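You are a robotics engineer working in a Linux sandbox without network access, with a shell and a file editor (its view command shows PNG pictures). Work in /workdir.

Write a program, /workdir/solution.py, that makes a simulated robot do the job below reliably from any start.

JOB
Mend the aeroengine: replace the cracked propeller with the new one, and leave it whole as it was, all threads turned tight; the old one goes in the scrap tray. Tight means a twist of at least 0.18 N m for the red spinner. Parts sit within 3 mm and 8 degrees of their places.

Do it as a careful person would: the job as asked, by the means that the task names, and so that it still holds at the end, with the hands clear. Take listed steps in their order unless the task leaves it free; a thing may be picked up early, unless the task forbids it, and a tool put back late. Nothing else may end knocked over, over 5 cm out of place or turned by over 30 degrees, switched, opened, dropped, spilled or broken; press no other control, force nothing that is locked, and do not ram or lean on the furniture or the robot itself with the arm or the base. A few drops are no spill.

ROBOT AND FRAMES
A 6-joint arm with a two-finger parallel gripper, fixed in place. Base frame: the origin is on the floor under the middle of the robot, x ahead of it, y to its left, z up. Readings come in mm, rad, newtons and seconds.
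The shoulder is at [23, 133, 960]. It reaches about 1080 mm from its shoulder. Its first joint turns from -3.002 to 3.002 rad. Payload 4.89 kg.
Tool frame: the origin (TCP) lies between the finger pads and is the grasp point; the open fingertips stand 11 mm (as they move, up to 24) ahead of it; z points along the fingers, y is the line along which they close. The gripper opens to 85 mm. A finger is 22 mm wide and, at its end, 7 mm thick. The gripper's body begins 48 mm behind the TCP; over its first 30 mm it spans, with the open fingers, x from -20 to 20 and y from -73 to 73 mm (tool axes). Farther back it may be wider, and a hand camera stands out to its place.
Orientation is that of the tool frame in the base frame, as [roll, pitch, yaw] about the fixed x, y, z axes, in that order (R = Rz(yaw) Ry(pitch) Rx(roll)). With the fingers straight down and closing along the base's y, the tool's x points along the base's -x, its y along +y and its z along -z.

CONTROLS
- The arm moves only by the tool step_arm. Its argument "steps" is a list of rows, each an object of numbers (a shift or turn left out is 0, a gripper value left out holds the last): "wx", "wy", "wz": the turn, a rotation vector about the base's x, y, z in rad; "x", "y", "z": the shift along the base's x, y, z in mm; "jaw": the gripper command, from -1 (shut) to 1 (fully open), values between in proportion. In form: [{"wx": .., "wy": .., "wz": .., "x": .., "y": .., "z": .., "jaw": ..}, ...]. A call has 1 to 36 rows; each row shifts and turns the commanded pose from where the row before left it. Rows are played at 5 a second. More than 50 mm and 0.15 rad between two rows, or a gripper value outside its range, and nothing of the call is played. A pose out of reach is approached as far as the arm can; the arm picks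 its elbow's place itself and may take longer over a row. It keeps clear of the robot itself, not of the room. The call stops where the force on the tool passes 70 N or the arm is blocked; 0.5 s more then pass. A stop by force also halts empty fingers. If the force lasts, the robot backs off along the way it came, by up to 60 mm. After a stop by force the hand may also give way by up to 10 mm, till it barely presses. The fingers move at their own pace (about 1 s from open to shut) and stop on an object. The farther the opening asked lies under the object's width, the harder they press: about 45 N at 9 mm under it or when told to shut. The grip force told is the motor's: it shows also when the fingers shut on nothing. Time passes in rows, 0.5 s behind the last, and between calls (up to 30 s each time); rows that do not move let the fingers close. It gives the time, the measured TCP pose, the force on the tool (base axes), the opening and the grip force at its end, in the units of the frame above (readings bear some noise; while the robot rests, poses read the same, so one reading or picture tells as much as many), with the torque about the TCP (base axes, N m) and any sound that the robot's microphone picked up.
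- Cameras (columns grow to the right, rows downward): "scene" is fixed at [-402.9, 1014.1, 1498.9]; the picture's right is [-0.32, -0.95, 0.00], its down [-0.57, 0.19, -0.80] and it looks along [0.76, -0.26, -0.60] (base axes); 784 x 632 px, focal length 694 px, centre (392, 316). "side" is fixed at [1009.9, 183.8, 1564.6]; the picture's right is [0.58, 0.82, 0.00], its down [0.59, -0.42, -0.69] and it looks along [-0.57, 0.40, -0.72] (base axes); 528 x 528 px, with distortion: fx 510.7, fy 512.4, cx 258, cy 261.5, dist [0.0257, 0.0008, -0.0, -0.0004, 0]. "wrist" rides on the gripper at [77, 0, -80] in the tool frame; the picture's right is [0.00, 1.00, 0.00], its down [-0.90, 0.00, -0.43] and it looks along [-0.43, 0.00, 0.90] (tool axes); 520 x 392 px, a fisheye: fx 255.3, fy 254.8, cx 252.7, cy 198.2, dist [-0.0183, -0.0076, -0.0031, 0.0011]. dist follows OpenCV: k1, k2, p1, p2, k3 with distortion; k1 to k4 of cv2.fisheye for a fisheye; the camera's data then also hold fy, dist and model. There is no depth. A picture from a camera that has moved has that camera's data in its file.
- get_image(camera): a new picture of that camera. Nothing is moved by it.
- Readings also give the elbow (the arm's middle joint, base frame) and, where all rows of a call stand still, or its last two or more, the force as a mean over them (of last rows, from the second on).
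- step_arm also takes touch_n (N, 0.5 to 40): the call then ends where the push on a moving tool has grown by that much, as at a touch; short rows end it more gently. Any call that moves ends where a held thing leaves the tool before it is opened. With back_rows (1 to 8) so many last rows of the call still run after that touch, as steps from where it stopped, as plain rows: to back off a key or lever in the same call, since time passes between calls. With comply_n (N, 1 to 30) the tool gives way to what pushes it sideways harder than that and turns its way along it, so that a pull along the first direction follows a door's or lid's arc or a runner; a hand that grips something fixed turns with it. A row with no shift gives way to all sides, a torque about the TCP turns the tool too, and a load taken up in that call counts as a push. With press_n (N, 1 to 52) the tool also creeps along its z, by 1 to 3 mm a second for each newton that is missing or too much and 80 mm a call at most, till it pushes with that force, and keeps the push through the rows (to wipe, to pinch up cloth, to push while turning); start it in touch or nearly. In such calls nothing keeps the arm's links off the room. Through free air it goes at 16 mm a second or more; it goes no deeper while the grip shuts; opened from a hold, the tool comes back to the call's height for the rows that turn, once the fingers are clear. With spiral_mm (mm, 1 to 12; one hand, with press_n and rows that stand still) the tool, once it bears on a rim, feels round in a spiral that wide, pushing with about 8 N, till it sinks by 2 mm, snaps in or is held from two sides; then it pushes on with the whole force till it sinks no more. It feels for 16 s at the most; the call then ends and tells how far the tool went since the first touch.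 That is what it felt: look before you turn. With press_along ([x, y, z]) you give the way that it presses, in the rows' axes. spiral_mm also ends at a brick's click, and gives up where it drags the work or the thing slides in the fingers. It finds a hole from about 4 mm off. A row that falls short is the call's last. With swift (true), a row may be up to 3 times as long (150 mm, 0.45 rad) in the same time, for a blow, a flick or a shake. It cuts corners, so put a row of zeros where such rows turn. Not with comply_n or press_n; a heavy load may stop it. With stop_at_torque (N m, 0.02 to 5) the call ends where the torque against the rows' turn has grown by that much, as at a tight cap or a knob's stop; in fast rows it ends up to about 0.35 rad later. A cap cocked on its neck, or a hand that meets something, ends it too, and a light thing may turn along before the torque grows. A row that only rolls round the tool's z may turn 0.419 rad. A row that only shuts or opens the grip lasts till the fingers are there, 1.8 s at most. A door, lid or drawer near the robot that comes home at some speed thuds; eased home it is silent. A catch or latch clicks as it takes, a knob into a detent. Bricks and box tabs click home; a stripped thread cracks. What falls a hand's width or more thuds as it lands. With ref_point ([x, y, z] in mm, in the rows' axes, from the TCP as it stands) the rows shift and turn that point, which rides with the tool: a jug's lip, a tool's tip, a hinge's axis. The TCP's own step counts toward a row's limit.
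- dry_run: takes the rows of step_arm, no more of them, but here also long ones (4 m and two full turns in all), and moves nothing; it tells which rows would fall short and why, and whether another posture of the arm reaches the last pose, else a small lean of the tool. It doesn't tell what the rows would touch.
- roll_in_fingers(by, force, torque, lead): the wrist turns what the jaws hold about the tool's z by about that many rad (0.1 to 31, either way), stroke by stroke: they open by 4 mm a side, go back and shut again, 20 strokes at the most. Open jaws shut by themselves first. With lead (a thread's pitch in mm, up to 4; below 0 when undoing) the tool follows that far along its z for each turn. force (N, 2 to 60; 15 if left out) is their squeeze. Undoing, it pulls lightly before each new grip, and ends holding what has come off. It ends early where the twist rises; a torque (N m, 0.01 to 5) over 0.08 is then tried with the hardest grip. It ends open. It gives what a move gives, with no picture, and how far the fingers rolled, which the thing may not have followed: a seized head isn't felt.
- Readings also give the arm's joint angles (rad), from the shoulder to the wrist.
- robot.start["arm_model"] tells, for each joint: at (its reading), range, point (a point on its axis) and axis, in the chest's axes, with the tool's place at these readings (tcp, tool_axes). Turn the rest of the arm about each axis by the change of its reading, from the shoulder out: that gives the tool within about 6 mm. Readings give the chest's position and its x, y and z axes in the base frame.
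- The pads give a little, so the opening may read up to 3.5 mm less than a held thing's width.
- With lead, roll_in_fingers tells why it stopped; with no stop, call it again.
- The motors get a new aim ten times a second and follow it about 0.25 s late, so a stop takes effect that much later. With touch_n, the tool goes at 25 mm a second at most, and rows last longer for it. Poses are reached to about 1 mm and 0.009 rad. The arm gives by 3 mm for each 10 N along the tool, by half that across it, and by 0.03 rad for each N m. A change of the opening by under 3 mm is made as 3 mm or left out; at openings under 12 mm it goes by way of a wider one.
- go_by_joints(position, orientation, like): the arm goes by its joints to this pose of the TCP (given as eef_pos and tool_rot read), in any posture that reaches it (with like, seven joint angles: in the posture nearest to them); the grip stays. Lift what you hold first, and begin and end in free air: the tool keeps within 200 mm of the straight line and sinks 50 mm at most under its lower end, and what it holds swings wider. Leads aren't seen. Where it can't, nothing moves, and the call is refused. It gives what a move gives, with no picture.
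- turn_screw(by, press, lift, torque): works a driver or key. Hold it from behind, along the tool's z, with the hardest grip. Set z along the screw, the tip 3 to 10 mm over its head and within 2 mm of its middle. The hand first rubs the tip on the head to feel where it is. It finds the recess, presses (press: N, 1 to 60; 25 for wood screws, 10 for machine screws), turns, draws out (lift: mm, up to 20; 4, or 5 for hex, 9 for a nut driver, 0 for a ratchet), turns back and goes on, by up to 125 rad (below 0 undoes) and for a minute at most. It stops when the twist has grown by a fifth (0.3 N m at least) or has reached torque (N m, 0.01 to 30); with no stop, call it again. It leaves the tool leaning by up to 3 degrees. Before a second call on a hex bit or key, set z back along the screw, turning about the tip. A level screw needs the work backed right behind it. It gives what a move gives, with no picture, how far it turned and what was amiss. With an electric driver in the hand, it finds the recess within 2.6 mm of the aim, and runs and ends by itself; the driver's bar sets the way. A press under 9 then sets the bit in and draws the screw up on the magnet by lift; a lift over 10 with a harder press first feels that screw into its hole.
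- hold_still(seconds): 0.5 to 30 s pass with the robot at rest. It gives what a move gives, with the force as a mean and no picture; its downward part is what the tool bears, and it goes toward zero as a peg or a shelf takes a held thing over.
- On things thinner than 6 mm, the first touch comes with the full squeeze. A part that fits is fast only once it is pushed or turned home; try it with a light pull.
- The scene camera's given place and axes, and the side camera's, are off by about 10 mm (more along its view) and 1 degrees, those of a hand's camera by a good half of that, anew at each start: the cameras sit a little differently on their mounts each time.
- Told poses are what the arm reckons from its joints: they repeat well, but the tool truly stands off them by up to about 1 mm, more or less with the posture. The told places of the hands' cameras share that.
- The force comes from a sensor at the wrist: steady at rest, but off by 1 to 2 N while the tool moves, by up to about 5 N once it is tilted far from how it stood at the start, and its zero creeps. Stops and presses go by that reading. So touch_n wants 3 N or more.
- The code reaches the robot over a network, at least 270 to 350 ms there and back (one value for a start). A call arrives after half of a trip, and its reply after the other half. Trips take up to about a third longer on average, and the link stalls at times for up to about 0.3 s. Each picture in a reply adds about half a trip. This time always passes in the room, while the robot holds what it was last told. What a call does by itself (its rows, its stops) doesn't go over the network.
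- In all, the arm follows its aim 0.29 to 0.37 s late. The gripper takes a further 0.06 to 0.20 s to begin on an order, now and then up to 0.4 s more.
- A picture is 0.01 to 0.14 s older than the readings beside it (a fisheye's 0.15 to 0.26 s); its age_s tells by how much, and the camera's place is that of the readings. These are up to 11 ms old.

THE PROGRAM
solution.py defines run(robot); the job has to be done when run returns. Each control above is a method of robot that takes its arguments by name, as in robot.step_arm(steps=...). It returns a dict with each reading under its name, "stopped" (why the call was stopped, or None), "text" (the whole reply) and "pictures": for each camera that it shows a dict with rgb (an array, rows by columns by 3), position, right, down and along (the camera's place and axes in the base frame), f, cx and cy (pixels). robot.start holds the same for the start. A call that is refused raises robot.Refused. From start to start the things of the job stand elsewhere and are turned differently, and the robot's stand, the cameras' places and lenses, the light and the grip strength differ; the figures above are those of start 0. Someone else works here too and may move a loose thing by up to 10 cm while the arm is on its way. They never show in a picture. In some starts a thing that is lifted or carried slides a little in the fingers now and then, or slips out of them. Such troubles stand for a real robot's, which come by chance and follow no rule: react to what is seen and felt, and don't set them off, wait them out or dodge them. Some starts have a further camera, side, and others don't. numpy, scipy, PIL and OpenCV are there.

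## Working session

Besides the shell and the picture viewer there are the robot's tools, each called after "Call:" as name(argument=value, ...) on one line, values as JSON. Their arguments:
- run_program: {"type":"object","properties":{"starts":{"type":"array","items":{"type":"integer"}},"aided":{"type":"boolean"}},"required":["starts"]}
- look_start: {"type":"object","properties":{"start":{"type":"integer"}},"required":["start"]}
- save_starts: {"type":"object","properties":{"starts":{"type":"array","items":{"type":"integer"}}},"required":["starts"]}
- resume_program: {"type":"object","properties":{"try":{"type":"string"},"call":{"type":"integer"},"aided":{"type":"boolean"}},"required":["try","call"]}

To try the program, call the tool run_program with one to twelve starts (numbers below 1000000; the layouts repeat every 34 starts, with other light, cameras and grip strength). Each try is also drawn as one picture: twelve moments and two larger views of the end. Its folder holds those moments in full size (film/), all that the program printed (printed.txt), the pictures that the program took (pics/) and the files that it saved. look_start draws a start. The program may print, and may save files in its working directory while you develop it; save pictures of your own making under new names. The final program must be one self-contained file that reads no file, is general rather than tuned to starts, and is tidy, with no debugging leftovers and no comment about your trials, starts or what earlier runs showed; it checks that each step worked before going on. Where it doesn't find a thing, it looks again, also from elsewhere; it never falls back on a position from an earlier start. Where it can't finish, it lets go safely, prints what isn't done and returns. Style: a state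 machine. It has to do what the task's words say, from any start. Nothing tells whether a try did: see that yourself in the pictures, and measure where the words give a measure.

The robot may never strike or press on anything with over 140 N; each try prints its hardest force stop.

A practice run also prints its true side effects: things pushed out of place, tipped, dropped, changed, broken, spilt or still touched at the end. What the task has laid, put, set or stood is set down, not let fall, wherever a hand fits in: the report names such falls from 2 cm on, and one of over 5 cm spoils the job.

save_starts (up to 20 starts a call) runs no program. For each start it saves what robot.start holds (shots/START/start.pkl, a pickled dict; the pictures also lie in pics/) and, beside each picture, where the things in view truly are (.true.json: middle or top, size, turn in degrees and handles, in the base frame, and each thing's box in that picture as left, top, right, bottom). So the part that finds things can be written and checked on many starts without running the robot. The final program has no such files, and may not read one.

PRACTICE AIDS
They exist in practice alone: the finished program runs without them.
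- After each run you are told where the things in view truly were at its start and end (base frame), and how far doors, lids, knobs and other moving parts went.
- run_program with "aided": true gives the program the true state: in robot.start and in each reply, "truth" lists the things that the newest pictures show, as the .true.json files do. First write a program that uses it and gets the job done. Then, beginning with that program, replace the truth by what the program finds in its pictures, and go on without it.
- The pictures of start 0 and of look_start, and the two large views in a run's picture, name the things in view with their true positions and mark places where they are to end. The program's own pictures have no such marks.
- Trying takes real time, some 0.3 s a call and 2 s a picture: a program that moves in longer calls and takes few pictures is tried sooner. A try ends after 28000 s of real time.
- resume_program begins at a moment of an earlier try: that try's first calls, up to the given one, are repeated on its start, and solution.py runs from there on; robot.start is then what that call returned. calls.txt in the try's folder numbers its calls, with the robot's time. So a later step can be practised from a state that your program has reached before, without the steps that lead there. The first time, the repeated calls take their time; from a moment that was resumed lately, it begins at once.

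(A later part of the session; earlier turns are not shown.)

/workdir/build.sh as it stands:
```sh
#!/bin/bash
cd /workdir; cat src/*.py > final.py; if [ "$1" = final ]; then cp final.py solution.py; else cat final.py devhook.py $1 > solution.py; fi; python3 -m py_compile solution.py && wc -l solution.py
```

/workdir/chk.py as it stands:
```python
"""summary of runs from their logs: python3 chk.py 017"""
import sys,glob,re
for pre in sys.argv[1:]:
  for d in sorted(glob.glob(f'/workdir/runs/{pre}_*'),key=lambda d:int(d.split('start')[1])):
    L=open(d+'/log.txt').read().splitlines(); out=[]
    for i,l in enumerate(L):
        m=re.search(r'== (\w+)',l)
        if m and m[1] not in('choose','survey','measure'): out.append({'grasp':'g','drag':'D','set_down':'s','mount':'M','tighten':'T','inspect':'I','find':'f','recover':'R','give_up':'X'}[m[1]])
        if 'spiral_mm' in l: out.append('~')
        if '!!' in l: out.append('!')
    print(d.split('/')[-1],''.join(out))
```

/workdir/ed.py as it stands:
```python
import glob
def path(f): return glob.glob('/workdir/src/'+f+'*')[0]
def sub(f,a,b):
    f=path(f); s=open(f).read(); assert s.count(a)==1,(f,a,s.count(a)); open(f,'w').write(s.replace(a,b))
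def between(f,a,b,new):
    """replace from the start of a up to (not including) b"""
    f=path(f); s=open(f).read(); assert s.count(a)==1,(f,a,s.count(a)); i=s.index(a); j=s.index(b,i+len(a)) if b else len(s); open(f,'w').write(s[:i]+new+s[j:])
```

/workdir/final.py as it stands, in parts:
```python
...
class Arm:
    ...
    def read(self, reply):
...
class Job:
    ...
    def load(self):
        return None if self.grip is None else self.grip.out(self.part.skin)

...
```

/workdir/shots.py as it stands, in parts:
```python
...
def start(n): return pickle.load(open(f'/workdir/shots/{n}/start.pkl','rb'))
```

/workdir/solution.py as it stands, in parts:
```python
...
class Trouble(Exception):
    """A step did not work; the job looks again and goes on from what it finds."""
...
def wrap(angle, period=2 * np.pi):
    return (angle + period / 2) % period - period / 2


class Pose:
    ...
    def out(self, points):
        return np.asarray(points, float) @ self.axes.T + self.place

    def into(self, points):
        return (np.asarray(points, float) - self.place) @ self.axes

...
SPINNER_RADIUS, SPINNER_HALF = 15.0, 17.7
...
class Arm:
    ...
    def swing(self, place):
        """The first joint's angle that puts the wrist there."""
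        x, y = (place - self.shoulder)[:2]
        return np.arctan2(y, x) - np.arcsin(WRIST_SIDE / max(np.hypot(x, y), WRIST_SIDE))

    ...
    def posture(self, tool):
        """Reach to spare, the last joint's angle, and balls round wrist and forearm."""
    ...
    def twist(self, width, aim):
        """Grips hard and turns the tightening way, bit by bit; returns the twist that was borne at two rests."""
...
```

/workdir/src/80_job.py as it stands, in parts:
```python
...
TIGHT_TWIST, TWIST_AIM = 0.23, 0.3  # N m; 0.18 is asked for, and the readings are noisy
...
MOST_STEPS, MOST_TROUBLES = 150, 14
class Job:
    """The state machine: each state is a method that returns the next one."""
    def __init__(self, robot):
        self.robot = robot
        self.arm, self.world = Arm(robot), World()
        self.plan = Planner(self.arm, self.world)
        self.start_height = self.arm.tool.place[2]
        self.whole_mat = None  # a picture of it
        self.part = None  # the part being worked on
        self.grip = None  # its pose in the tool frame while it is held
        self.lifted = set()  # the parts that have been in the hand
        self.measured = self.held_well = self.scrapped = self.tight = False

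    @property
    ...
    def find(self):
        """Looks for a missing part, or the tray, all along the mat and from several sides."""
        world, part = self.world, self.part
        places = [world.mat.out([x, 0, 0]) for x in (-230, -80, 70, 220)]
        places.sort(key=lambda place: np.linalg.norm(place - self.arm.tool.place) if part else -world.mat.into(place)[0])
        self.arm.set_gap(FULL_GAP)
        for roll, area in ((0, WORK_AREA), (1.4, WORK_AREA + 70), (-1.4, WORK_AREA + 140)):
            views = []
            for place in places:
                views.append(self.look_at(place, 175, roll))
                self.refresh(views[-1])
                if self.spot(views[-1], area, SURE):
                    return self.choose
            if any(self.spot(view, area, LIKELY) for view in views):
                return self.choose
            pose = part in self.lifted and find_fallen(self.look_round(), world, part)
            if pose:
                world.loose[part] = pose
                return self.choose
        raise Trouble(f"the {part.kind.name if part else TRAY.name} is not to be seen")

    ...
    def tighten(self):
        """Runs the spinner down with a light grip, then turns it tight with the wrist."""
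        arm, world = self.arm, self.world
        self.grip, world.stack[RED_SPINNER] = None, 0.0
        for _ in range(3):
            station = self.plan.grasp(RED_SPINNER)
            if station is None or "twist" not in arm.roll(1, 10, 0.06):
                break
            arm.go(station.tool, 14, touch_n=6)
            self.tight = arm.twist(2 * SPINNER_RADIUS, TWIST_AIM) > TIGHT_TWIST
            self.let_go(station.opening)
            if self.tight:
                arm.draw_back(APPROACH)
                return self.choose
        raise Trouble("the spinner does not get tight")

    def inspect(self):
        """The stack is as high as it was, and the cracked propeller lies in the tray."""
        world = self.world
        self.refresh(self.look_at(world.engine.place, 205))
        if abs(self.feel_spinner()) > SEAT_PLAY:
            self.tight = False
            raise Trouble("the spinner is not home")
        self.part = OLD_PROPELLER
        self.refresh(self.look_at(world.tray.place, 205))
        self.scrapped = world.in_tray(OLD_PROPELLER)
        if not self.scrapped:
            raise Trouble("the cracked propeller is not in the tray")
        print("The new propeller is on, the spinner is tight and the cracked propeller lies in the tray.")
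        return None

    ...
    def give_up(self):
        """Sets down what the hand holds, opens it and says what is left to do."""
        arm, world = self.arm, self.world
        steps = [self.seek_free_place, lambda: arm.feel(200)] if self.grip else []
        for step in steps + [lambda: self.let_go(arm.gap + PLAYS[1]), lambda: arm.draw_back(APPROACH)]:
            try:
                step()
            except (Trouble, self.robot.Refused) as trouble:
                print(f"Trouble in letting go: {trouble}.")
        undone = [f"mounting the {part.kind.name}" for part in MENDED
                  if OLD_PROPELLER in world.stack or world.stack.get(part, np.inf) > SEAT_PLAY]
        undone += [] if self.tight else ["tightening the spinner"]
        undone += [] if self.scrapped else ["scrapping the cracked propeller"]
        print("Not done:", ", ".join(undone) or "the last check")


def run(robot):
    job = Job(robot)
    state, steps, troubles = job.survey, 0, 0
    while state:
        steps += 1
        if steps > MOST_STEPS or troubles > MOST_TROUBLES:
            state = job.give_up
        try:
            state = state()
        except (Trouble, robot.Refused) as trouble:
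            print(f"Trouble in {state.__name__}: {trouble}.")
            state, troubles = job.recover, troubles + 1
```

Call:
run_program(starts=[120,125,126,127,128,129,130,131,132,133,134,135], aided=true)

```text
start 120: the program ran to its end; ended at 579 s after 189 calls; force stops 0; side effects: none; picture: runs/043_start120/film.png
truly, at the start (base frame, mm): model aeroengine middle [593.0, 530.0, 850.0], turned -16.0 degrees; new propeller middle [503.0, 742.0, 796.0], turned -110.0 degrees; hub plate middle [593.0, 529.0, 895.0], turned -16.0 degrees; red spinner middle [593.0, 529.0, 918.0], turned -16.0 degrees; cracked propeller middle [593.0, 529.0, 884.0], turned -16.0 degrees; scrap tray top [770.0, 383.0, 793.0], turned -47.0 degrees
truly, at the end (base frame, mm): model aeroengine middle [593.0, 530.0, 850.0], turned -16.0 degrees; new propeller middle [593.0, 529.0, 884.0], turned 164.0 degrees; hub plate middle [593.0, 529.0, 895.0], turned -16.0 degrees; red spinner middle [593.0, 529.0, 918.0], turned 105.0 degrees; cracked propeller middle [772.0, 383.0, 800.0], turned 43.0 degrees; scrap tray top [770.0, 383.0, 793.0], turned -47.0 degrees; scrap tray middle [770.0, 383.0, 801.0], turned -47.0 degrees; teal project board middle [619.0, 543.0, 784.0], turned -47.0 degrees; pencil middle [831.0, 654.0, 784.0], turned 43.0 degrees; magnifying glass middle [955.0, 601.0, 789.0], turned 25.0 degrees; steel parts dish middle [742.0, 735.0, 801.0], turned -45.0 degrees
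truly, parts that move: timer dial turns from 0 (shut) to 355 (open) degrees: 0 at the start, 0 to 0 on the way, 0 at the end; right mouse button turns from 0 (shut) to 2 (open) degrees: -0 at the start, -0 to -0 on the way, -0 at the end; scroll wheel turns from 0 (shut) to 360 (open) degrees: 0 at the start, 0 to 0 on the way, 0 at the end; left mouse button turns from 0 (shut) to 2 (open) degrees: -0 at the start, -0 to -0 on the way, -0 at the end; tweezer leg turns from 0 (shut) to 6 (open) degrees: -0 at the start, -0 to -0 on the way, -0 at the end
The new propeller is on, the spinner is tight and the cracked propeller lies in the tray.

start 125: the program ran to its end; ended at 715 s after 269 calls; force stops 0; side effects: none; picture: runs/043_start125/film.png
truly, at the start (base frame, mm): model aeroengine middle [615.0, 579.0, 850.0], turned -53.0 degrees; new propeller middle [531.0, 676.0, 796.0], turned 40.0 degrees; hub plate middle [613.0, 578.0, 895.0], turned -53.0 degrees; red spinner middle [613.0, 578.0, 918.0], turned -53.0 degrees; cracked propeller middle [613.0, 578.0, 884.0], turned -53.0 degrees; scrap tray top [813.0, 417.0, 793.0], turned -44.0 degrees
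truly, at the end (base frame, mm): model aeroengine middle [614.0, 580.0, 850.0], turned -53.0 degrees; new propeller middle [613.0, 579.0, 884.0], turned -53.0 degrees; hub plate middle [613.0, 579.0, 895.0], turned -53.0 degrees; red spinner middle [613.0, 579.0, 918.0], turned 73.0 degrees; cracked propeller middle [815.0, 416.0, 800.0], turned 46.0 degrees; scrap tray top [813.0, 418.0, 793.0], turned -44.0 degrees; scrap tray middle [813.0, 418.0, 801.0], turned -44.0 degrees; teal project board middle [654.0, 570.0, 784.0], turned -44.0 degrees; pencil middle [866.0, 689.0, 784.0], turned 43.0 degrees; magnifying glass middle [990.0, 636.0, 789.0], turned 25.0 degrees; steel parts dish middle [778.0, 771.0, 801.0], turned -45.0 degrees
truly, parts that move: timer dial turns from 0 (shut) to 355 (open) degrees: 0 at the start, 0 to 0 on the way, 0 at the end; right mouse button turns from 0 (shut) to 2 (open) degrees: -0 at the start, -0 to -0 on the way, -0 at the end; left mouse button turns from 0 (shut) to 2 (open) degrees: -0 at the start, -0 to -0 on the way, -0 at the end; tweezer leg turns from 0 (shut) to 6 (open) degrees: -0 at the start, -0 to -0 on the way, -0 at the end; nipper handle turns from 0 (shut) to 18 (open) degrees: -0 at the start, -0 to -0 on the way, -0 at the end; scroll wheel turns from 0 (shut) to 360 (open) degrees: 0 at the start, 0 to 0 on the way, 0 at the end
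The new propeller is on, the spinner is tight and the cracked propeller lies in the tray.

start 126: the program ran to its end; ended at 595 s after 187 calls; force stops 0; side effects: none; picture: runs/043_start126/film.png
truly, at the start (base frame, mm): model aeroengine middle [633.0, 550.0, 850.0], turned -63.0 degrees; new propeller middle [529.0, 689.0, 796.0], turned -111.0 degrees; hub plate middle [632.0, 549.0, 895.0], turned -63.0 degrees; red spinner middle [632.0, 549.0, 918.0], turned -63.0 degrees; cracked propeller middle [632.0, 549.0, 884.0], turned -63.0 degrees; scrap tray top [747.0, 405.0, 793.0], turned -45.0 degrees
truly, at the end (base frame, mm): model aeroengine middle [634.0, 550.0, 850.0], turned -58.0 degrees; new propeller middle [632.0, 549.0, 884.0], turned -58.0 degrees; hub plate middle [632.0, 549.0, 895.0], turned -58.0 degrees; red spinner middle [632.0, 549.0, 918.0], turned 47.0 degrees; cracked propeller middle [748.0, 403.0, 800.0], turned -135.0 degrees; scrap tray top [747.0, 405.0, 793.0], turned -45.0 degrees; scrap tray middle [747.0, 405.0, 801.0], turned -45.0 degrees; teal project board middle [591.0, 561.0, 784.0], turned -45.0 degrees; pencil middle [795.0, 689.0, 784.0], turned 43.0 degrees; magnifying glass middle [919.0, 636.0, 789.0], turned 25.0 degrees; steel parts dish middle [707.0, 771.0, 801.0], turned -45.0 degrees
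truly, parts that move: timer dial turns from 0 (shut) to 355 (open) degrees: 0 at the start, 0 to 0 on the way, 0 at the end; right mouse button turns from 0 (shut) to 2 (open) degrees: -0 at the start, -0 to -0 on the way, -0 at the end; left mouse button turns from 0 (shut) to 2 (open) degrees: -0 at the start, -0 to -0 on the way, -0 at the end; scroll wheel turns from 0 (shut) to 360 (open) degrees: 0 at the start, 0 to 0 on the way, 0 at the end; tweezer leg turns from 0 (shut) to 6 (open) degrees: -0 at the start, -0 to -0 on the way, -0 at the end; nipper handle turns from 0 (shut) to 18 (open) degrees: -0 at the start, -0 to -0 on the way, -0 at the end; turntable switch turns from 0 (shut) to 24 (open) degrees: -0 at the start, -0 to -0 on the way, -0 at the end
The new propeller is on, the spinner is tight and the cracked propeller lies in the tray.

start 127: the program ran to its end; ended at 632 s after 210 calls; force stops 0; side effects: none; picture: runs/043_start127/film.png
truly, at the start (base frame, mm): model aeroengine middle [639.0, 589.0, 850.0], turned -14.0 degrees; new propeller middle [494.0, 707.0, 796.0], turned 37.0 degrees; hub plate middle [638.0, 587.0, 895.0], turned -14.0 degrees; red spinner middle [638.0, 587.0, 918.0], turned -14.0 degrees; cracked propeller middle [638.0, 587.0, 884.0], turned -14.0 degrees; scrap tray top [831.0, 390.0, 793.0], turned -48.0 degrees
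truly, at the end (base frame, mm): model aeroengine middle [638.0, 591.0, 850.0], turned -16.0 degrees; new propeller middle [638.0, 589.0, 884.0], turned -16.0 degrees; hub plate middle [637.0, 590.0, 895.0], turned -26.0 degrees; red spinner middle [638.0, 589.0, 918.0], turned 109.0 degrees; cracked propeller middle [833.0, 388.0, 800.0], turned 42.0 degrees; scrap tray top [831.0, 390.0, 793.0], turned -48.0 degrees; scrap tray middle [831.0, 390.0, 801.0], turned -48.0 degrees; teal project board middle [682.0, 552.0, 784.0], turned -48.0 degrees; pencil middle [866.0, 689.0, 784.0], turned 43.0 degrees; magnifying glass middle [990.0, 636.0, 789.0], turned 25.0 degrees; steel parts dish middle [778.0, 771.0, 801.0], turned -45.0 degrees
truly, parts that move: timer dial turns from 0 (shut) to 355 (open) degrees: 0 at the start, 0 to 0 on the way, 0 at the end; right mouse button turns from 0 (shut) to 2 (open) degrees: -0 at the start, -0 to -0 on the way, -0 at the end; scroll wheel turns from 0 (shut) to 360 (open) degrees: 0 at the start, 0 to 0 on the way, 0 at the end; left mouse button turns from 0 (shut) to 2 (open) degrees: -0 at the start, -0 to -0 on the way, -0 at the end; nipper handle turns from 0 (shut) to 18 (open) degrees: -0 at the start, -0 to -0 on the way, -0 at the end
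Trouble in grasp: the part slipped out of the fingers.
The new propeller is on, the spinner is tight and the cracked propeller lies in the tray.

start 128: the program ran to its end; ended at 651 s after 216 calls; force stops 0; side effects: none; picture: runs/043_start128/film.png
truly, at the start (base frame, mm): model aeroengine middle [580.0, 688.0, 850.0], turned -58.0 degrees; new propeller middle [468.0, 873.0, 796.0], turned 1.0 degrees; hub plate middle [579.0, 687.0, 895.0], turned -58.0 degrees; red spinner middle [579.0, 687.0, 918.0], turned -58.0 degrees; cracked propeller middle [579.0, 687.0, 884.0], turned -58.0 degrees; scrap tray top [776.0, 534.0, 793.0], turned -44.0 degrees
truly, at the end (base frame, mm): model aeroengine middle [580.0, 688.0, 850.0], turned -58.0 degrees; new propeller middle [579.0, 687.0, 884.0], turned 122.0 degrees; hub plate middle [579.0, 687.0, 895.0], turned -58.0 degrees; red spinner middle [579.0, 687.0, 918.0], turned 66.0 degrees; cracked propeller middle [778.0, 532.0, 800.0], turned -134.0 degrees; scrap tray top [776.0, 534.0, 793.0], turned -44.0 degrees; scrap tray middle [776.0, 534.0, 801.0], turned -44.0 degrees; teal project board middle [618.0, 686.0, 784.0], turned -44.0 degrees; pencil middle [831.0, 795.0, 784.0], turned 43.0 degrees; magnifying glass middle [955.0, 742.0, 789.0], turned 25.0 degrees; steel parts dish middle [742.0, 877.0, 801.0], turned -45.0 degrees
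truly, parts that move: timer dial turns from 0 (shut) to 355 (open) degrees: 0 at the start, 0 to 0 on the way, 0 at the end; right mouse button turns from 0 (shut) to 2 (open) degrees: -0 at the start, -0 to -0 on the way, -0 at the end; scroll wheel turns from 0 (shut) to 360 (open) degrees: 0 at the start, 0 to 0 on the way, 0 at the end; left mouse button turns from 0 (shut) to 2 (open) degrees: -0 at the start, -0 to -0 on the way, -0 at the end
The new propeller is on, the spinner is tight and the cracked propeller lies in the tray.

start 129: the program ran to its end; ended at 609 s after 194 calls; force stops 0; side effects: none; picture: runs/043_start129/film.png
truly, at the start (base frame, mm): model aeroengine middle [589.0, 532.0, 850.0], turned -47.0 degrees; new propeller middle [507.0, 712.0, 796.0], turned 164.0 degrees; hub plate middle [588.0, 531.0, 895.0], turned -47.0 degrees; red spinner middle [588.0, 531.0, 918.0], turned -47.0 degrees; cracked propeller middle [588.0, 531.0, 884.0], turned -47.0 degrees; scrap tray top [702.0, 374.0, 793.0], turned -48.0 degrees
truly, at the end (base frame, mm): model aeroengine middle [588.0, 532.0, 850.0], turned -47.0 degrees; new propeller middle [587.0, 531.0, 884.0], turned 133.0 degrees; hub plate middle [587.0, 531.0, 895.0], turned -47.0 degrees; red spinner middle [587.0, 531.0, 918.0], turned 62.0 degrees; cracked propeller middle [704.0, 373.0, 800.0], turned 42.0 degrees; scrap tray top [702.0, 374.0, 793.0], turned -48.0 degrees; scrap tray middle [702.0, 374.0, 801.0], turned -48.0 degrees; teal project board middle [555.0, 538.0, 784.0], turned -48.0 degrees; pencil middle [760.0, 654.0, 784.0], turned 43.0 degrees; magnifying glass middle [884.0, 601.0, 789.0], turned 25.0 degrees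; steel parts dish middle [672.0, 735.0, 801.0], turned -45.0 degrees
truly, parts that move: timer dial turns from 0 (shut) to 355 (open) degrees: 0 at the start, 0 to 0 on the way, 0 at the end; right mouse button turns from 0 (shut) to 2 (open) degrees: -0 at the start, -0 to -0 on the way, -0 at the end; scroll wheel turns from 0 (shut) to 360 (open) degrees: 0 at the start, 0 to 0 on the way, 0 at the end; left mouse button turns from 0 (shut) to 2 (open) degrees: -0 at the start, -0 to -0 on the way, -0 at the end; nipper handle turns from 0 (shut) to 18 (open) degrees: -0 at the start, -0 to -0 on the way, -0 at the end
The new propeller is on, the spinner is tight and the cracked propeller lies in the tray.

start 130: the program ran to its end; ended at 657 s after 219 calls; force stops 0; side effects: none; picture: runs/043_start130/film.png
truly, at the start (base frame, mm): model aeroengine middle [433.0, 696.0, 850.0], turned -85.0 degrees; new propeller middle [374.0, 910.0, 792.0], turned 44.0 degrees; hub plate middle [432.0, 696.0, 895.0], turned -85.0 degrees; red spinner middle [432.0, 696.0, 918.0], turned -85.0 degrees; cracked propeller middle [432.0, 696.0, 884.0], turned -85.0 degrees; scrap tray top [666.0, 490.0, 793.0], turned -46.0 degrees
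truly, at the end (base frame, mm): model aeroengine middle [433.0, 696.0, 850.0], turned -85.0 degrees; new propeller middle [431.0, 696.0, 884.0], turned 96.0 degrees; hub plate middle [431.0, 696.0, 895.0], turned -84.0 degrees; red spinner middle [431.0, 696.0, 918.0], turned 26.0 degrees; cracked propeller middle [669.0, 489.0, 800.0], turned -136.0 degrees; scrap tray top [666.0, 490.0, 793.0], turned -46.0 degrees; scrap tray middle [666.0, 490.0, 801.0], turned -46.0 degrees; teal project board middle [513.0, 648.0, 784.0], turned -46.0 degrees; pencil middle [724.0, 760.0, 784.0], turned 43.0 degrees; magnifying glass middle [848.0, 707.0, 789.0], turned 25.0 degrees; steel parts dish middle [636.0, 842.0, 801.0], turned -45.0 degrees
truly, parts that move: timer dial turns from 0 (shut) to 355 (open) degrees: 0 at the start, 0 to 0 on the way, 0 at the end; right mouse button turns from 0 (shut) to 2 (open) degrees: -0 at the start, -0 to -0 on the way, -0 at the end; left mouse button turns from 0 (shut) to 2 (open) degrees: -0 at the start, -0 to -0 on the way, -0 at the end; scroll wheel turns from 0 (shut) to 360 (open) degrees: 0 at the start, 0 to 0 on the way, 0 at the end; tweezer leg turns from 0 (shut) to 6 (open) degrees: -0 at the start, -0 to -0 on the way, -0 at the end
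The new propeller is on, the spinner is tight and the cracked propeller lies in the tray.

start 131: the program ran to its end; ended at 670 s after 222 calls; force stops 0; side effects: none; picture: runs/043_start131/film.png
truly, at the start (base frame, mm): model aeroengine middle [571.0, 700.0, 850.0], turned -53.0 degrees; new propeller middle [453.0, 801.0, 796.0], turned 43.0 degrees; hub plate middle [570.0, 699.0, 895.0], turned -53.0 degrees; red spinner middle [570.0, 699.0, 918.0], turned -53.0 degrees; cracked propeller middle [570.0, 699.0, 884.0], turned -53.0 degrees; scrap tray top [754.0, 474.0, 793.0], turned -47.0 degrees
truly, at the end (base frame, mm): model aeroengine middle [570.0, 701.0, 850.0], turned -54.0 degrees; new propeller middle [569.0, 700.0, 884.0], turned 126.0 degrees; hub plate middle [569.0, 700.0, 895.0], turned -54.0 degrees; red spinner middle [569.0, 700.0, 918.0], turned 79.0 degrees; cracked propeller middle [759.0, 475.0, 800.0], turned -138.0 degrees; scrap tray top [754.0, 474.0, 793.0], turned -47.0 degrees; scrap tray middle [754.0, 474.0, 801.0], turned -47.0 degrees; teal project board middle [605.0, 636.0, 784.0], turned -47.0 degrees; pencil middle [831.0, 725.0, 784.0], turned 43.0 degrees; magnifying glass middle [955.0, 672.0, 789.0], turned 25.0 degrees; steel parts dish middle [742.0, 806.0, 801.0], turned -45.0 degrees; timer dial middle [643.0, 877.0, 828.0], turned to 0.0 degrees (shut 0.0, open 355.0)
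truly, parts that move: timer dial turns from 0 (shut) to 355 (open) degrees: 0 at the start, 0 to 0 on the way, 0 at the end; right mouse button turns from 0 (shut) to 2 (open) degrees: -0 at the start, -0 to -0 on the way, -0 at the end; scroll wheel turns from 0 (shut) to 360 (open) degrees: 0 at the start, 0 to 0 on the way, 0 at the end; left mouse button turns from 0 (shut) to 2 (open) degrees: -0 at the start, -0 to -0 on the way, -0 at the end; nipper handle turns from 0 (shut) to 18 (open) degrees: -0 at the start, -0 to -0 on the way, -0 at the end; tweezer leg turns from 0 (shut) to 6 (open) degrees: -0 at the start, -0 to -0 on the way, -0 at the end
The new propeller is on, the spinner is tight and the cracked propeller lies in the tray.

start 132: the program ran to its end; ended at 607 s after 189 calls; force stops 0; side effects: none; picture: runs/043_start132/film.png
truly, at the start (base frame, mm): model aeroengine middle [481.0, 576.0, 850.0], turned -82.0 degrees; new propeller middle [320.0, 692.0, 796.0], turned 27.0 degrees; hub plate middle [479.0, 576.0, 895.0], turned -82.0 degrees; red spinner middle [479.0, 576.0, 918.0], turned -82.0 degrees; cracked propeller middle [479.0, 576.0, 884.0], turned -82.0 degrees; scrap tray top [703.0, 393.0, 793.0], turned -45.0 degrees
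truly, at the end (base frame, mm): model aeroengine middle [481.0, 577.0, 850.0], turned -82.0 degrees; new propeller middle [479.0, 576.0, 884.0], turned 97.0 degrees; hub plate middle [479.0, 577.0, 895.0], turned -83.0 degrees; red spinner middle [479.0, 576.0, 918.0], turned 68.0 degrees; cracked propeller middle [705.0, 392.0, 800.0], turned -135.0 degrees; scrap tray top [703.0, 393.0, 793.0], turned -45.0 degrees; scrap tray middle [703.0, 393.0, 801.0], turned -45.0 degrees; teal project board middle [548.0, 548.0, 784.0], turned -45.0 degrees; pencil middle [760.0, 654.0, 784.0], turned 43.0 degrees; magnifying glass middle [884.0, 601.0, 789.0], turned 25.0 degrees; steel parts dish middle [671.0, 736.0, 801.0], turned -45.0 degrees
truly, parts that move: timer dial turns from 0 (shut) to 355 (open) degrees: 0 at the start, 0 to 0 on the way, 0 at the end; right mouse button turns from 0 (shut) to 2 (open) degrees: -0 at the start, -0 to -0 on the way, -0 at the end; left mouse button turns from 0 (shut) to 2 (open) degrees: -0 at the start, -0 to -0 on the way, -0 at the end; scroll wheel turns from 0 (shut) to 360 (open) degrees: 0 at the start, 0 to 0 on the way, 0 at the end; turntable switch turns from 0 (shut) to 24 (open) degrees: -0 at the start, -0 to -0 on the way, -0 at the end; tweezer leg turns from 0 (shut) to 6 (open) degrees: -0 at the start, -0 to -0 on the way, -0 at the end
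The new propeller is on, the spinner is tight and the cracked propeller lies in the tray.

start 133: the program ran to its end; ended at 675 s after 226 calls; force stops 0; side effects: none; picture: runs/043_start133/film.png
truly, at the start (base frame, mm): model aeroengine middle [575.0, 702.0, 850.0], turned -41.0 degrees; new propeller middle [493.0, 886.0, 796.0], turned 40.0 degrees; hub plate middle [574.0, 701.0, 895.0], turned -41.0 degrees; red spinner middle [574.0, 701.0, 918.0], turned -41.0 degrees; cracked propeller middle [574.0, 701.0, 884.0], turned -41.0 degrees; scrap tray top [743.0, 574.0, 793.0], turned -44.0 degrees
truly, at the end (base frame, mm): model aeroengine middle [573.0, 703.0, 850.0], turned -45.0 degrees; new propeller middle [572.0, 701.0, 884.0], turned 135.0 degrees; hub plate middle [572.0, 702.0, 895.0], turned -45.0 degrees; red spinner middle [572.0, 702.0, 918.0], turned 7.0 degrees; cracked propeller middle [745.0, 574.0, 800.0], turned -136.0 degrees; scrap tray top [743.0, 574.0, 793.0], turned -44.0 degrees; scrap tray middle [743.0, 574.0, 801.0], turned -44.0 degrees; teal project board middle [586.0, 728.0, 784.0], turned -44.0 degrees; pencil middle [795.0, 831.0, 784.0], turned 43.0 degrees; magnifying glass middle [919.0, 778.0, 789.0], turned 25.0 degrees; steel parts dish middle [707.0, 912.0, 801.0], turned -45.0 degrees
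truly, parts that move: timer dial turns from 0 (shut) to 355 (open) degrees: 0 at the start, 0 to 0 on the way, 0 at the end; right mouse button turns from 0 (shut) to 2 (open) degrees: -0 at the start, -0 to -0 on the way, -0 at the end; left mouse button turns from 0 (shut) to 2 (open) degrees: -0 at the start, -0 to -0 on the way, -0 at the end; tweezer leg turns from 0 (shut) to 6 (open) degrees: -0 at the start, -0 to -0 on the way, -0 at the end; nipper handle turns from 0 (shut) to 18 (open) degrees: -0 at the start, -0 to -0 on the way, -0 at the end; parts case lid turns from 0 (shut) to 115 (open) degrees: -0 at the start, -0 to -0 on the way, -0 at the end
The new propeller is on, the spinner is tight and the cracked propeller lies in the tray.

start 134: the program ran to its end; ended at 667 s after 219 calls; force stops 0; side effects: none; picture: runs/043_start134/film.png
truly, at the start (base frame, mm): model aeroengine middle [419.0, 661.0, 850.0], turned -10.0 degrees; new propeller middle [296.0, 811.0, 794.0], turned -137.0 degrees; hub plate middle [419.0, 660.0, 895.0], turned -10.0 degrees; red spinner middle [419.0, 660.0, 918.0], turned -10.0 degrees; cracked propeller middle [419.0, 660.0, 884.0], turned -10.0 degrees; scrap tray top [649.0, 454.0, 793.0], turned -43.0 degrees
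truly, at the end (base frame, mm): model aeroengine middle [419.0, 661.0, 850.0], turned -11.0 degrees; new propeller middle [419.0, 660.0, 884.0], turned 169.0 degrees; hub plate middle [418.0, 659.0, 895.0], turned -10.0 degrees; red spinner middle [419.0, 659.0, 918.0], turned 98.0 degrees; cracked propeller middle [652.0, 452.0, 800.0], turned 47.0 degrees; scrap tray top [649.0, 454.0, 793.0], turned -43.0 degrees; scrap tray middle [649.0, 454.0, 801.0], turned -43.0 degrees; teal project board middle [487.0, 604.0, 784.0], turned -43.0 degrees; pencil middle [689.0, 725.0, 784.0], turned 43.0 degrees; magnifying glass middle [813.0, 672.0, 789.0], turned 25.0 degrees; steel parts dish middle [601.0, 806.0, 801.0], turned -45.0 degrees
truly, parts that move: timer dial turns from 0 (shut) to 355 (open) degrees: 0 at the start, 0 to 0 on the way, 0 at the end; right mouse button turns from 0 (shut) to 2 (open) degrees: -0 at the start, -0 to -0 on the way, -0 at the end; left mouse button turns from 0 (shut) to 2 (open) degrees: -0 at the start, -0 to -0 on the way, -0 at the end; scroll wheel turns from 0 (shut) to 360 (open) degrees: 0 at the start, 0 to 0 on the way, 0 at the end; tweezer leg turns from 0 (shut) to 6 (open) degrees: -0 at the start, -0 to -0 on the way, -0 at the end
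The new propeller is on, the spinner is tight and the cracked propeller lies in the tray.

start 135: the program ran to its end; ended at 626 s after 199 calls; force stops 0; side effects: none; picture: runs/043_start135/film.png
truly, at the start (base frame, mm): model aeroengine middle [499.0, 643.0, 850.0], turned -57.0 degrees; new propeller middle [375.0, 747.0, 796.0], turned 26.0 degrees; hub plate middle [498.0, 642.0, 895.0], turned -57.0 degrees; red spinner middle [498.0, 642.0, 918.0], turned -57.0 degrees; cracked propeller middle [498.0, 642.0, 884.0], turned -57.0 degrees; scrap tray top [703.0, 463.0, 793.0], turned -46.0 degrees
truly, at the end (base frame, mm): model aeroengine middle [500.0, 642.0, 850.0], turned -57.0 degrees; new propeller middle [498.0, 641.0, 884.0], turned 123.0 degrees; hub plate middle [498.0, 641.0, 895.0], turned -58.0 degrees; red spinner middle [498.0, 642.0, 918.0], turned 69.0 degrees; cracked propeller middle [705.0, 461.0, 800.0], turned -136.0 degrees; scrap tray top [703.0, 463.0, 793.0], turned -46.0 degrees; scrap tray middle [703.0, 463.0, 801.0], turned -46.0 degrees; teal project board middle [550.0, 620.0, 784.0], turned -46.0 degrees; magnifying glass middle [849.0, 707.0, 789.0], turned 25.0 degrees; pencil middle [725.0, 760.0, 784.0], turned 43.0 degrees; steel parts dish middle [636.0, 841.0, 801.0], turned -45.0 degrees
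truly, parts that move: timer dial turns from 0 (shut) to 355 (open) degrees: 0 at the start, 0 to 0 on the way, 0 at the end; right mouse button turns from 0 (shut) to 2 (open) degrees: -0 at the start, -0 to -0 on the way, -0 at the end; left mouse button turns from 0 (shut) to 2 (open) degrees: -0 at the start, -0 to -0 on the way, -0 at the end; nipper handle turns from 0 (shut) to 18 (open) degrees: -0 at the start, -0 to -0 on the way, -0 at the end; tweezer leg turns from 0 (shut) to 6 (open) degrees: -0 at the start, -0 to -0 on the way, -0 at the end; scroll wheel turns from 0 (shut) to 360 (open) degrees: 0 at the start, 0 to 0 on the way, 0 at the end
The new propeller is on, the spinner is tight and the cracked propeller lies in the tray.
```

```bash
cd /workdir && python3 chk.py 043; awk 'length > 120 {print FILENAME": "FNR": "length": "$0}' src/*.py; python3 -m pyflakes final.py 2>&1 | head; python3 - <<'E'
import re,ast,collections
s=open('/workdir/final.py').read(); t=ast.parse(s)
names=collections.Counter(re.findall(r'[A-Za-z_]\w*',s))
defs=set()
for n in ast.walk(t):
    if isinstance(n,(ast.FunctionDef,ast.ClassDef)): defs.add(n.name)
    if isinstance(n,ast.Name) and isinstance(n.ctx,ast.Store): defs.add(n.id)
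    if isinstance(n,ast.Attribute) and isinstance(n.ctx,ast.Store): defs.add(n.attr)
print([d for d in defs if names[d]<2])
for f in ast.walk(t):
    if isinstance(f,ast.FunctionDef):
        st={n.id for n in ast.walk(f) if isinstance(n,ast.Name) and isinstance(n.ctx,ast.Store)}|{a.arg for a in f.args.args}
        ld={n.id for n in ast.walk(f) if isinstance(n,ast.Name) and isinstance(n.ctx,ast.Load)}
        u=st-ld-{'_','self'}
        if u: print(f.name,u)
E
python3 - <<'E'
import glob,json,collections
c=collections.Counter()
for f in glob.glob('/workdir/shots/*/pics/*.true.json'):
    d=json.load(open(f)); d=d.get('things',d) if isinstance(d,dict) else d
    for t in d:
        if t['name']=='new propeller': c[t.get('tilt')]+=1
print(c)
E
```

```text
043_start120 fgsgsgsgM~gMgMTI
043_start125 fgsgsgsgsgM~~gMgMTI
043_start126 fgsgsgsgMgM~gMTI
043_start127 fgsg!RfgsgsgMgM~gMTI
043_start128 fgsgsgsgsgM~gM~gMTI
043_start129 fgsgsgsgM~gMgMTI
043_start130 fgsgsgsgsgM~~gM~gMTI
043_start131 fgsgsgsgsgM~~gM~gMTI
043_start132 fgsgsgsgM~gMgMTI
043_start133 fgsgsgsgsgM~~gMgMTI
043_start134 fgsgsgsgsgMgM~gMTI
043_start135 fgsgsgsgM~gM~gM~TI
src/50_arm.py: 74: 122:         expected = self.posture(goal)[1] - self.posture(start)[1] + wrap(self.swing(goal.place) - self.swing(start.place))
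src/80_job.py: 148: 121:         places.sort(key=lambda place: np.linalg.norm(place - self.arm.tool.place) if part else -world.mat.into(place)[0])
python3.13: No module named pyflakes
['run', '__matmul__']
leaflet_model {'eye'}
Counter({0: 213, 33: 9, 30: 6, 39: 6, 25: 6})
```

```bash
cd /workdir && python3 - <<'E'
from ed import *
sub('50', '''        expected = self.posture(goal)[1] - self.posture(start)[1] + wrap(self.swing(goal.place) - self.swing(start.place))
''', '''        swung = wrap(self.swing(goal.place) - self.swing(start.place))
        expected = swung + self.posture(goal)[1] - self.posture(start)[1]
''')
sub('80', '''        places = [world.mat.out([x, 0, 0]) for x in (-230, -80, 70, 220)]
        places.sort(key=lambda place: np.linalg.norm(place - self.arm.tool.place) if part else -world.mat.into(place)[0])
''', '''        places = [world.mat.out([x, 0, 0]) for x in (220, 70, -80, -230)]
        if part:
            places.sort(key=lambda place: np.linalg.norm(place - self.arm.tool.place))
''')
sub('80', '''        self.robot = robot
        self.arm, self.world''', '''        self.robot = robot
        self.mishaps = (Trouble, robot.Refused, ValueError, cv2.error)  # the last two come of a useless picture
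        self.arm, self.world''')
sub('80', 'except (Trouble, self.robot.Refused) as trouble:', 'except self.mishaps as trouble:')
between('80', 'def run(robot):', None, '''def run(robot):
    job = Job(robot)
    state, troubles = job.survey, 0
    for _ in range(MOST_STEPS):
        try:
            state = state()
        except job.mishaps as trouble:
            print(f"Trouble in {state.__name__}: {trouble}.")
            state, troubles = job.recover, troubles + 1
        if state is None:
            return
        if troubles > MOST_TROUBLES:
            break
    job.give_up()
''')
sub('80', '''        self.measured = self.held_well = self.scrapped = self.tight = False
''', '''        self.twist = 0.0  # what the spinner bore when it was last tightened
        self.measured = self.held_well = self.scrapped = False

    @property
    def tight(self):
        return self.twist > TIGHT_TWIST
''')
sub('80', '''            self.tight = False
            if not any("come off"''', '''            self.twist = 0.0
            if not any("come off"''')
sub('80', '''            self.tight = arm.twist(2 * SPINNER_RADIUS, TWIST_AIM) > TIGHT_TWIST
''', '''            self.twist = arm.twist(2 * SPINNER_RADIUS, TWIST_AIM)
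''')
sub('80', '''            self.tight = False
            raise Trouble("the spinner is not home")''', '''            self.twist = 0.0
            raise Trouble("the spinner is not home")''')
sub('80', '''print("The new propeller is on, the spinner is tight and the cracked propeller lies in the tray.")''',
 '''print(f"Done: the new propeller is on, the spinner bore {self.twist:.2f} N m, the old one is in the tray.")''')
E
grep -n "self.tight\|self.twist" src/80_job.py; ./build.sh final; awk 'length > 120' solution.py; grep -n "truth\|open(" solution.py
```

```text
21:        self.twist = 0.0  # what the spinner bore when it was last tightened
26:        return self.twist > TIGHT_TWIST
140:        unseated = top and (not self.tight if top is RED_SPINNER else world.stack[top] > SEAT_PLAY)
230:            self.twist = 0.0
300:            return self.tighten
315:            self.twist = arm.twist(2 * SPINNER_RADIUS, TWIST_AIM)
317:            if self.tight:
327:            self.twist = 0.0
334:        print(f"Done: the new propeller is on, the spinner bore {self.twist:.2f} N m, the old one is in the tray.")
367:        undone += [] if self.tight else ["tightening the spinner"]
1700 solution.py
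```

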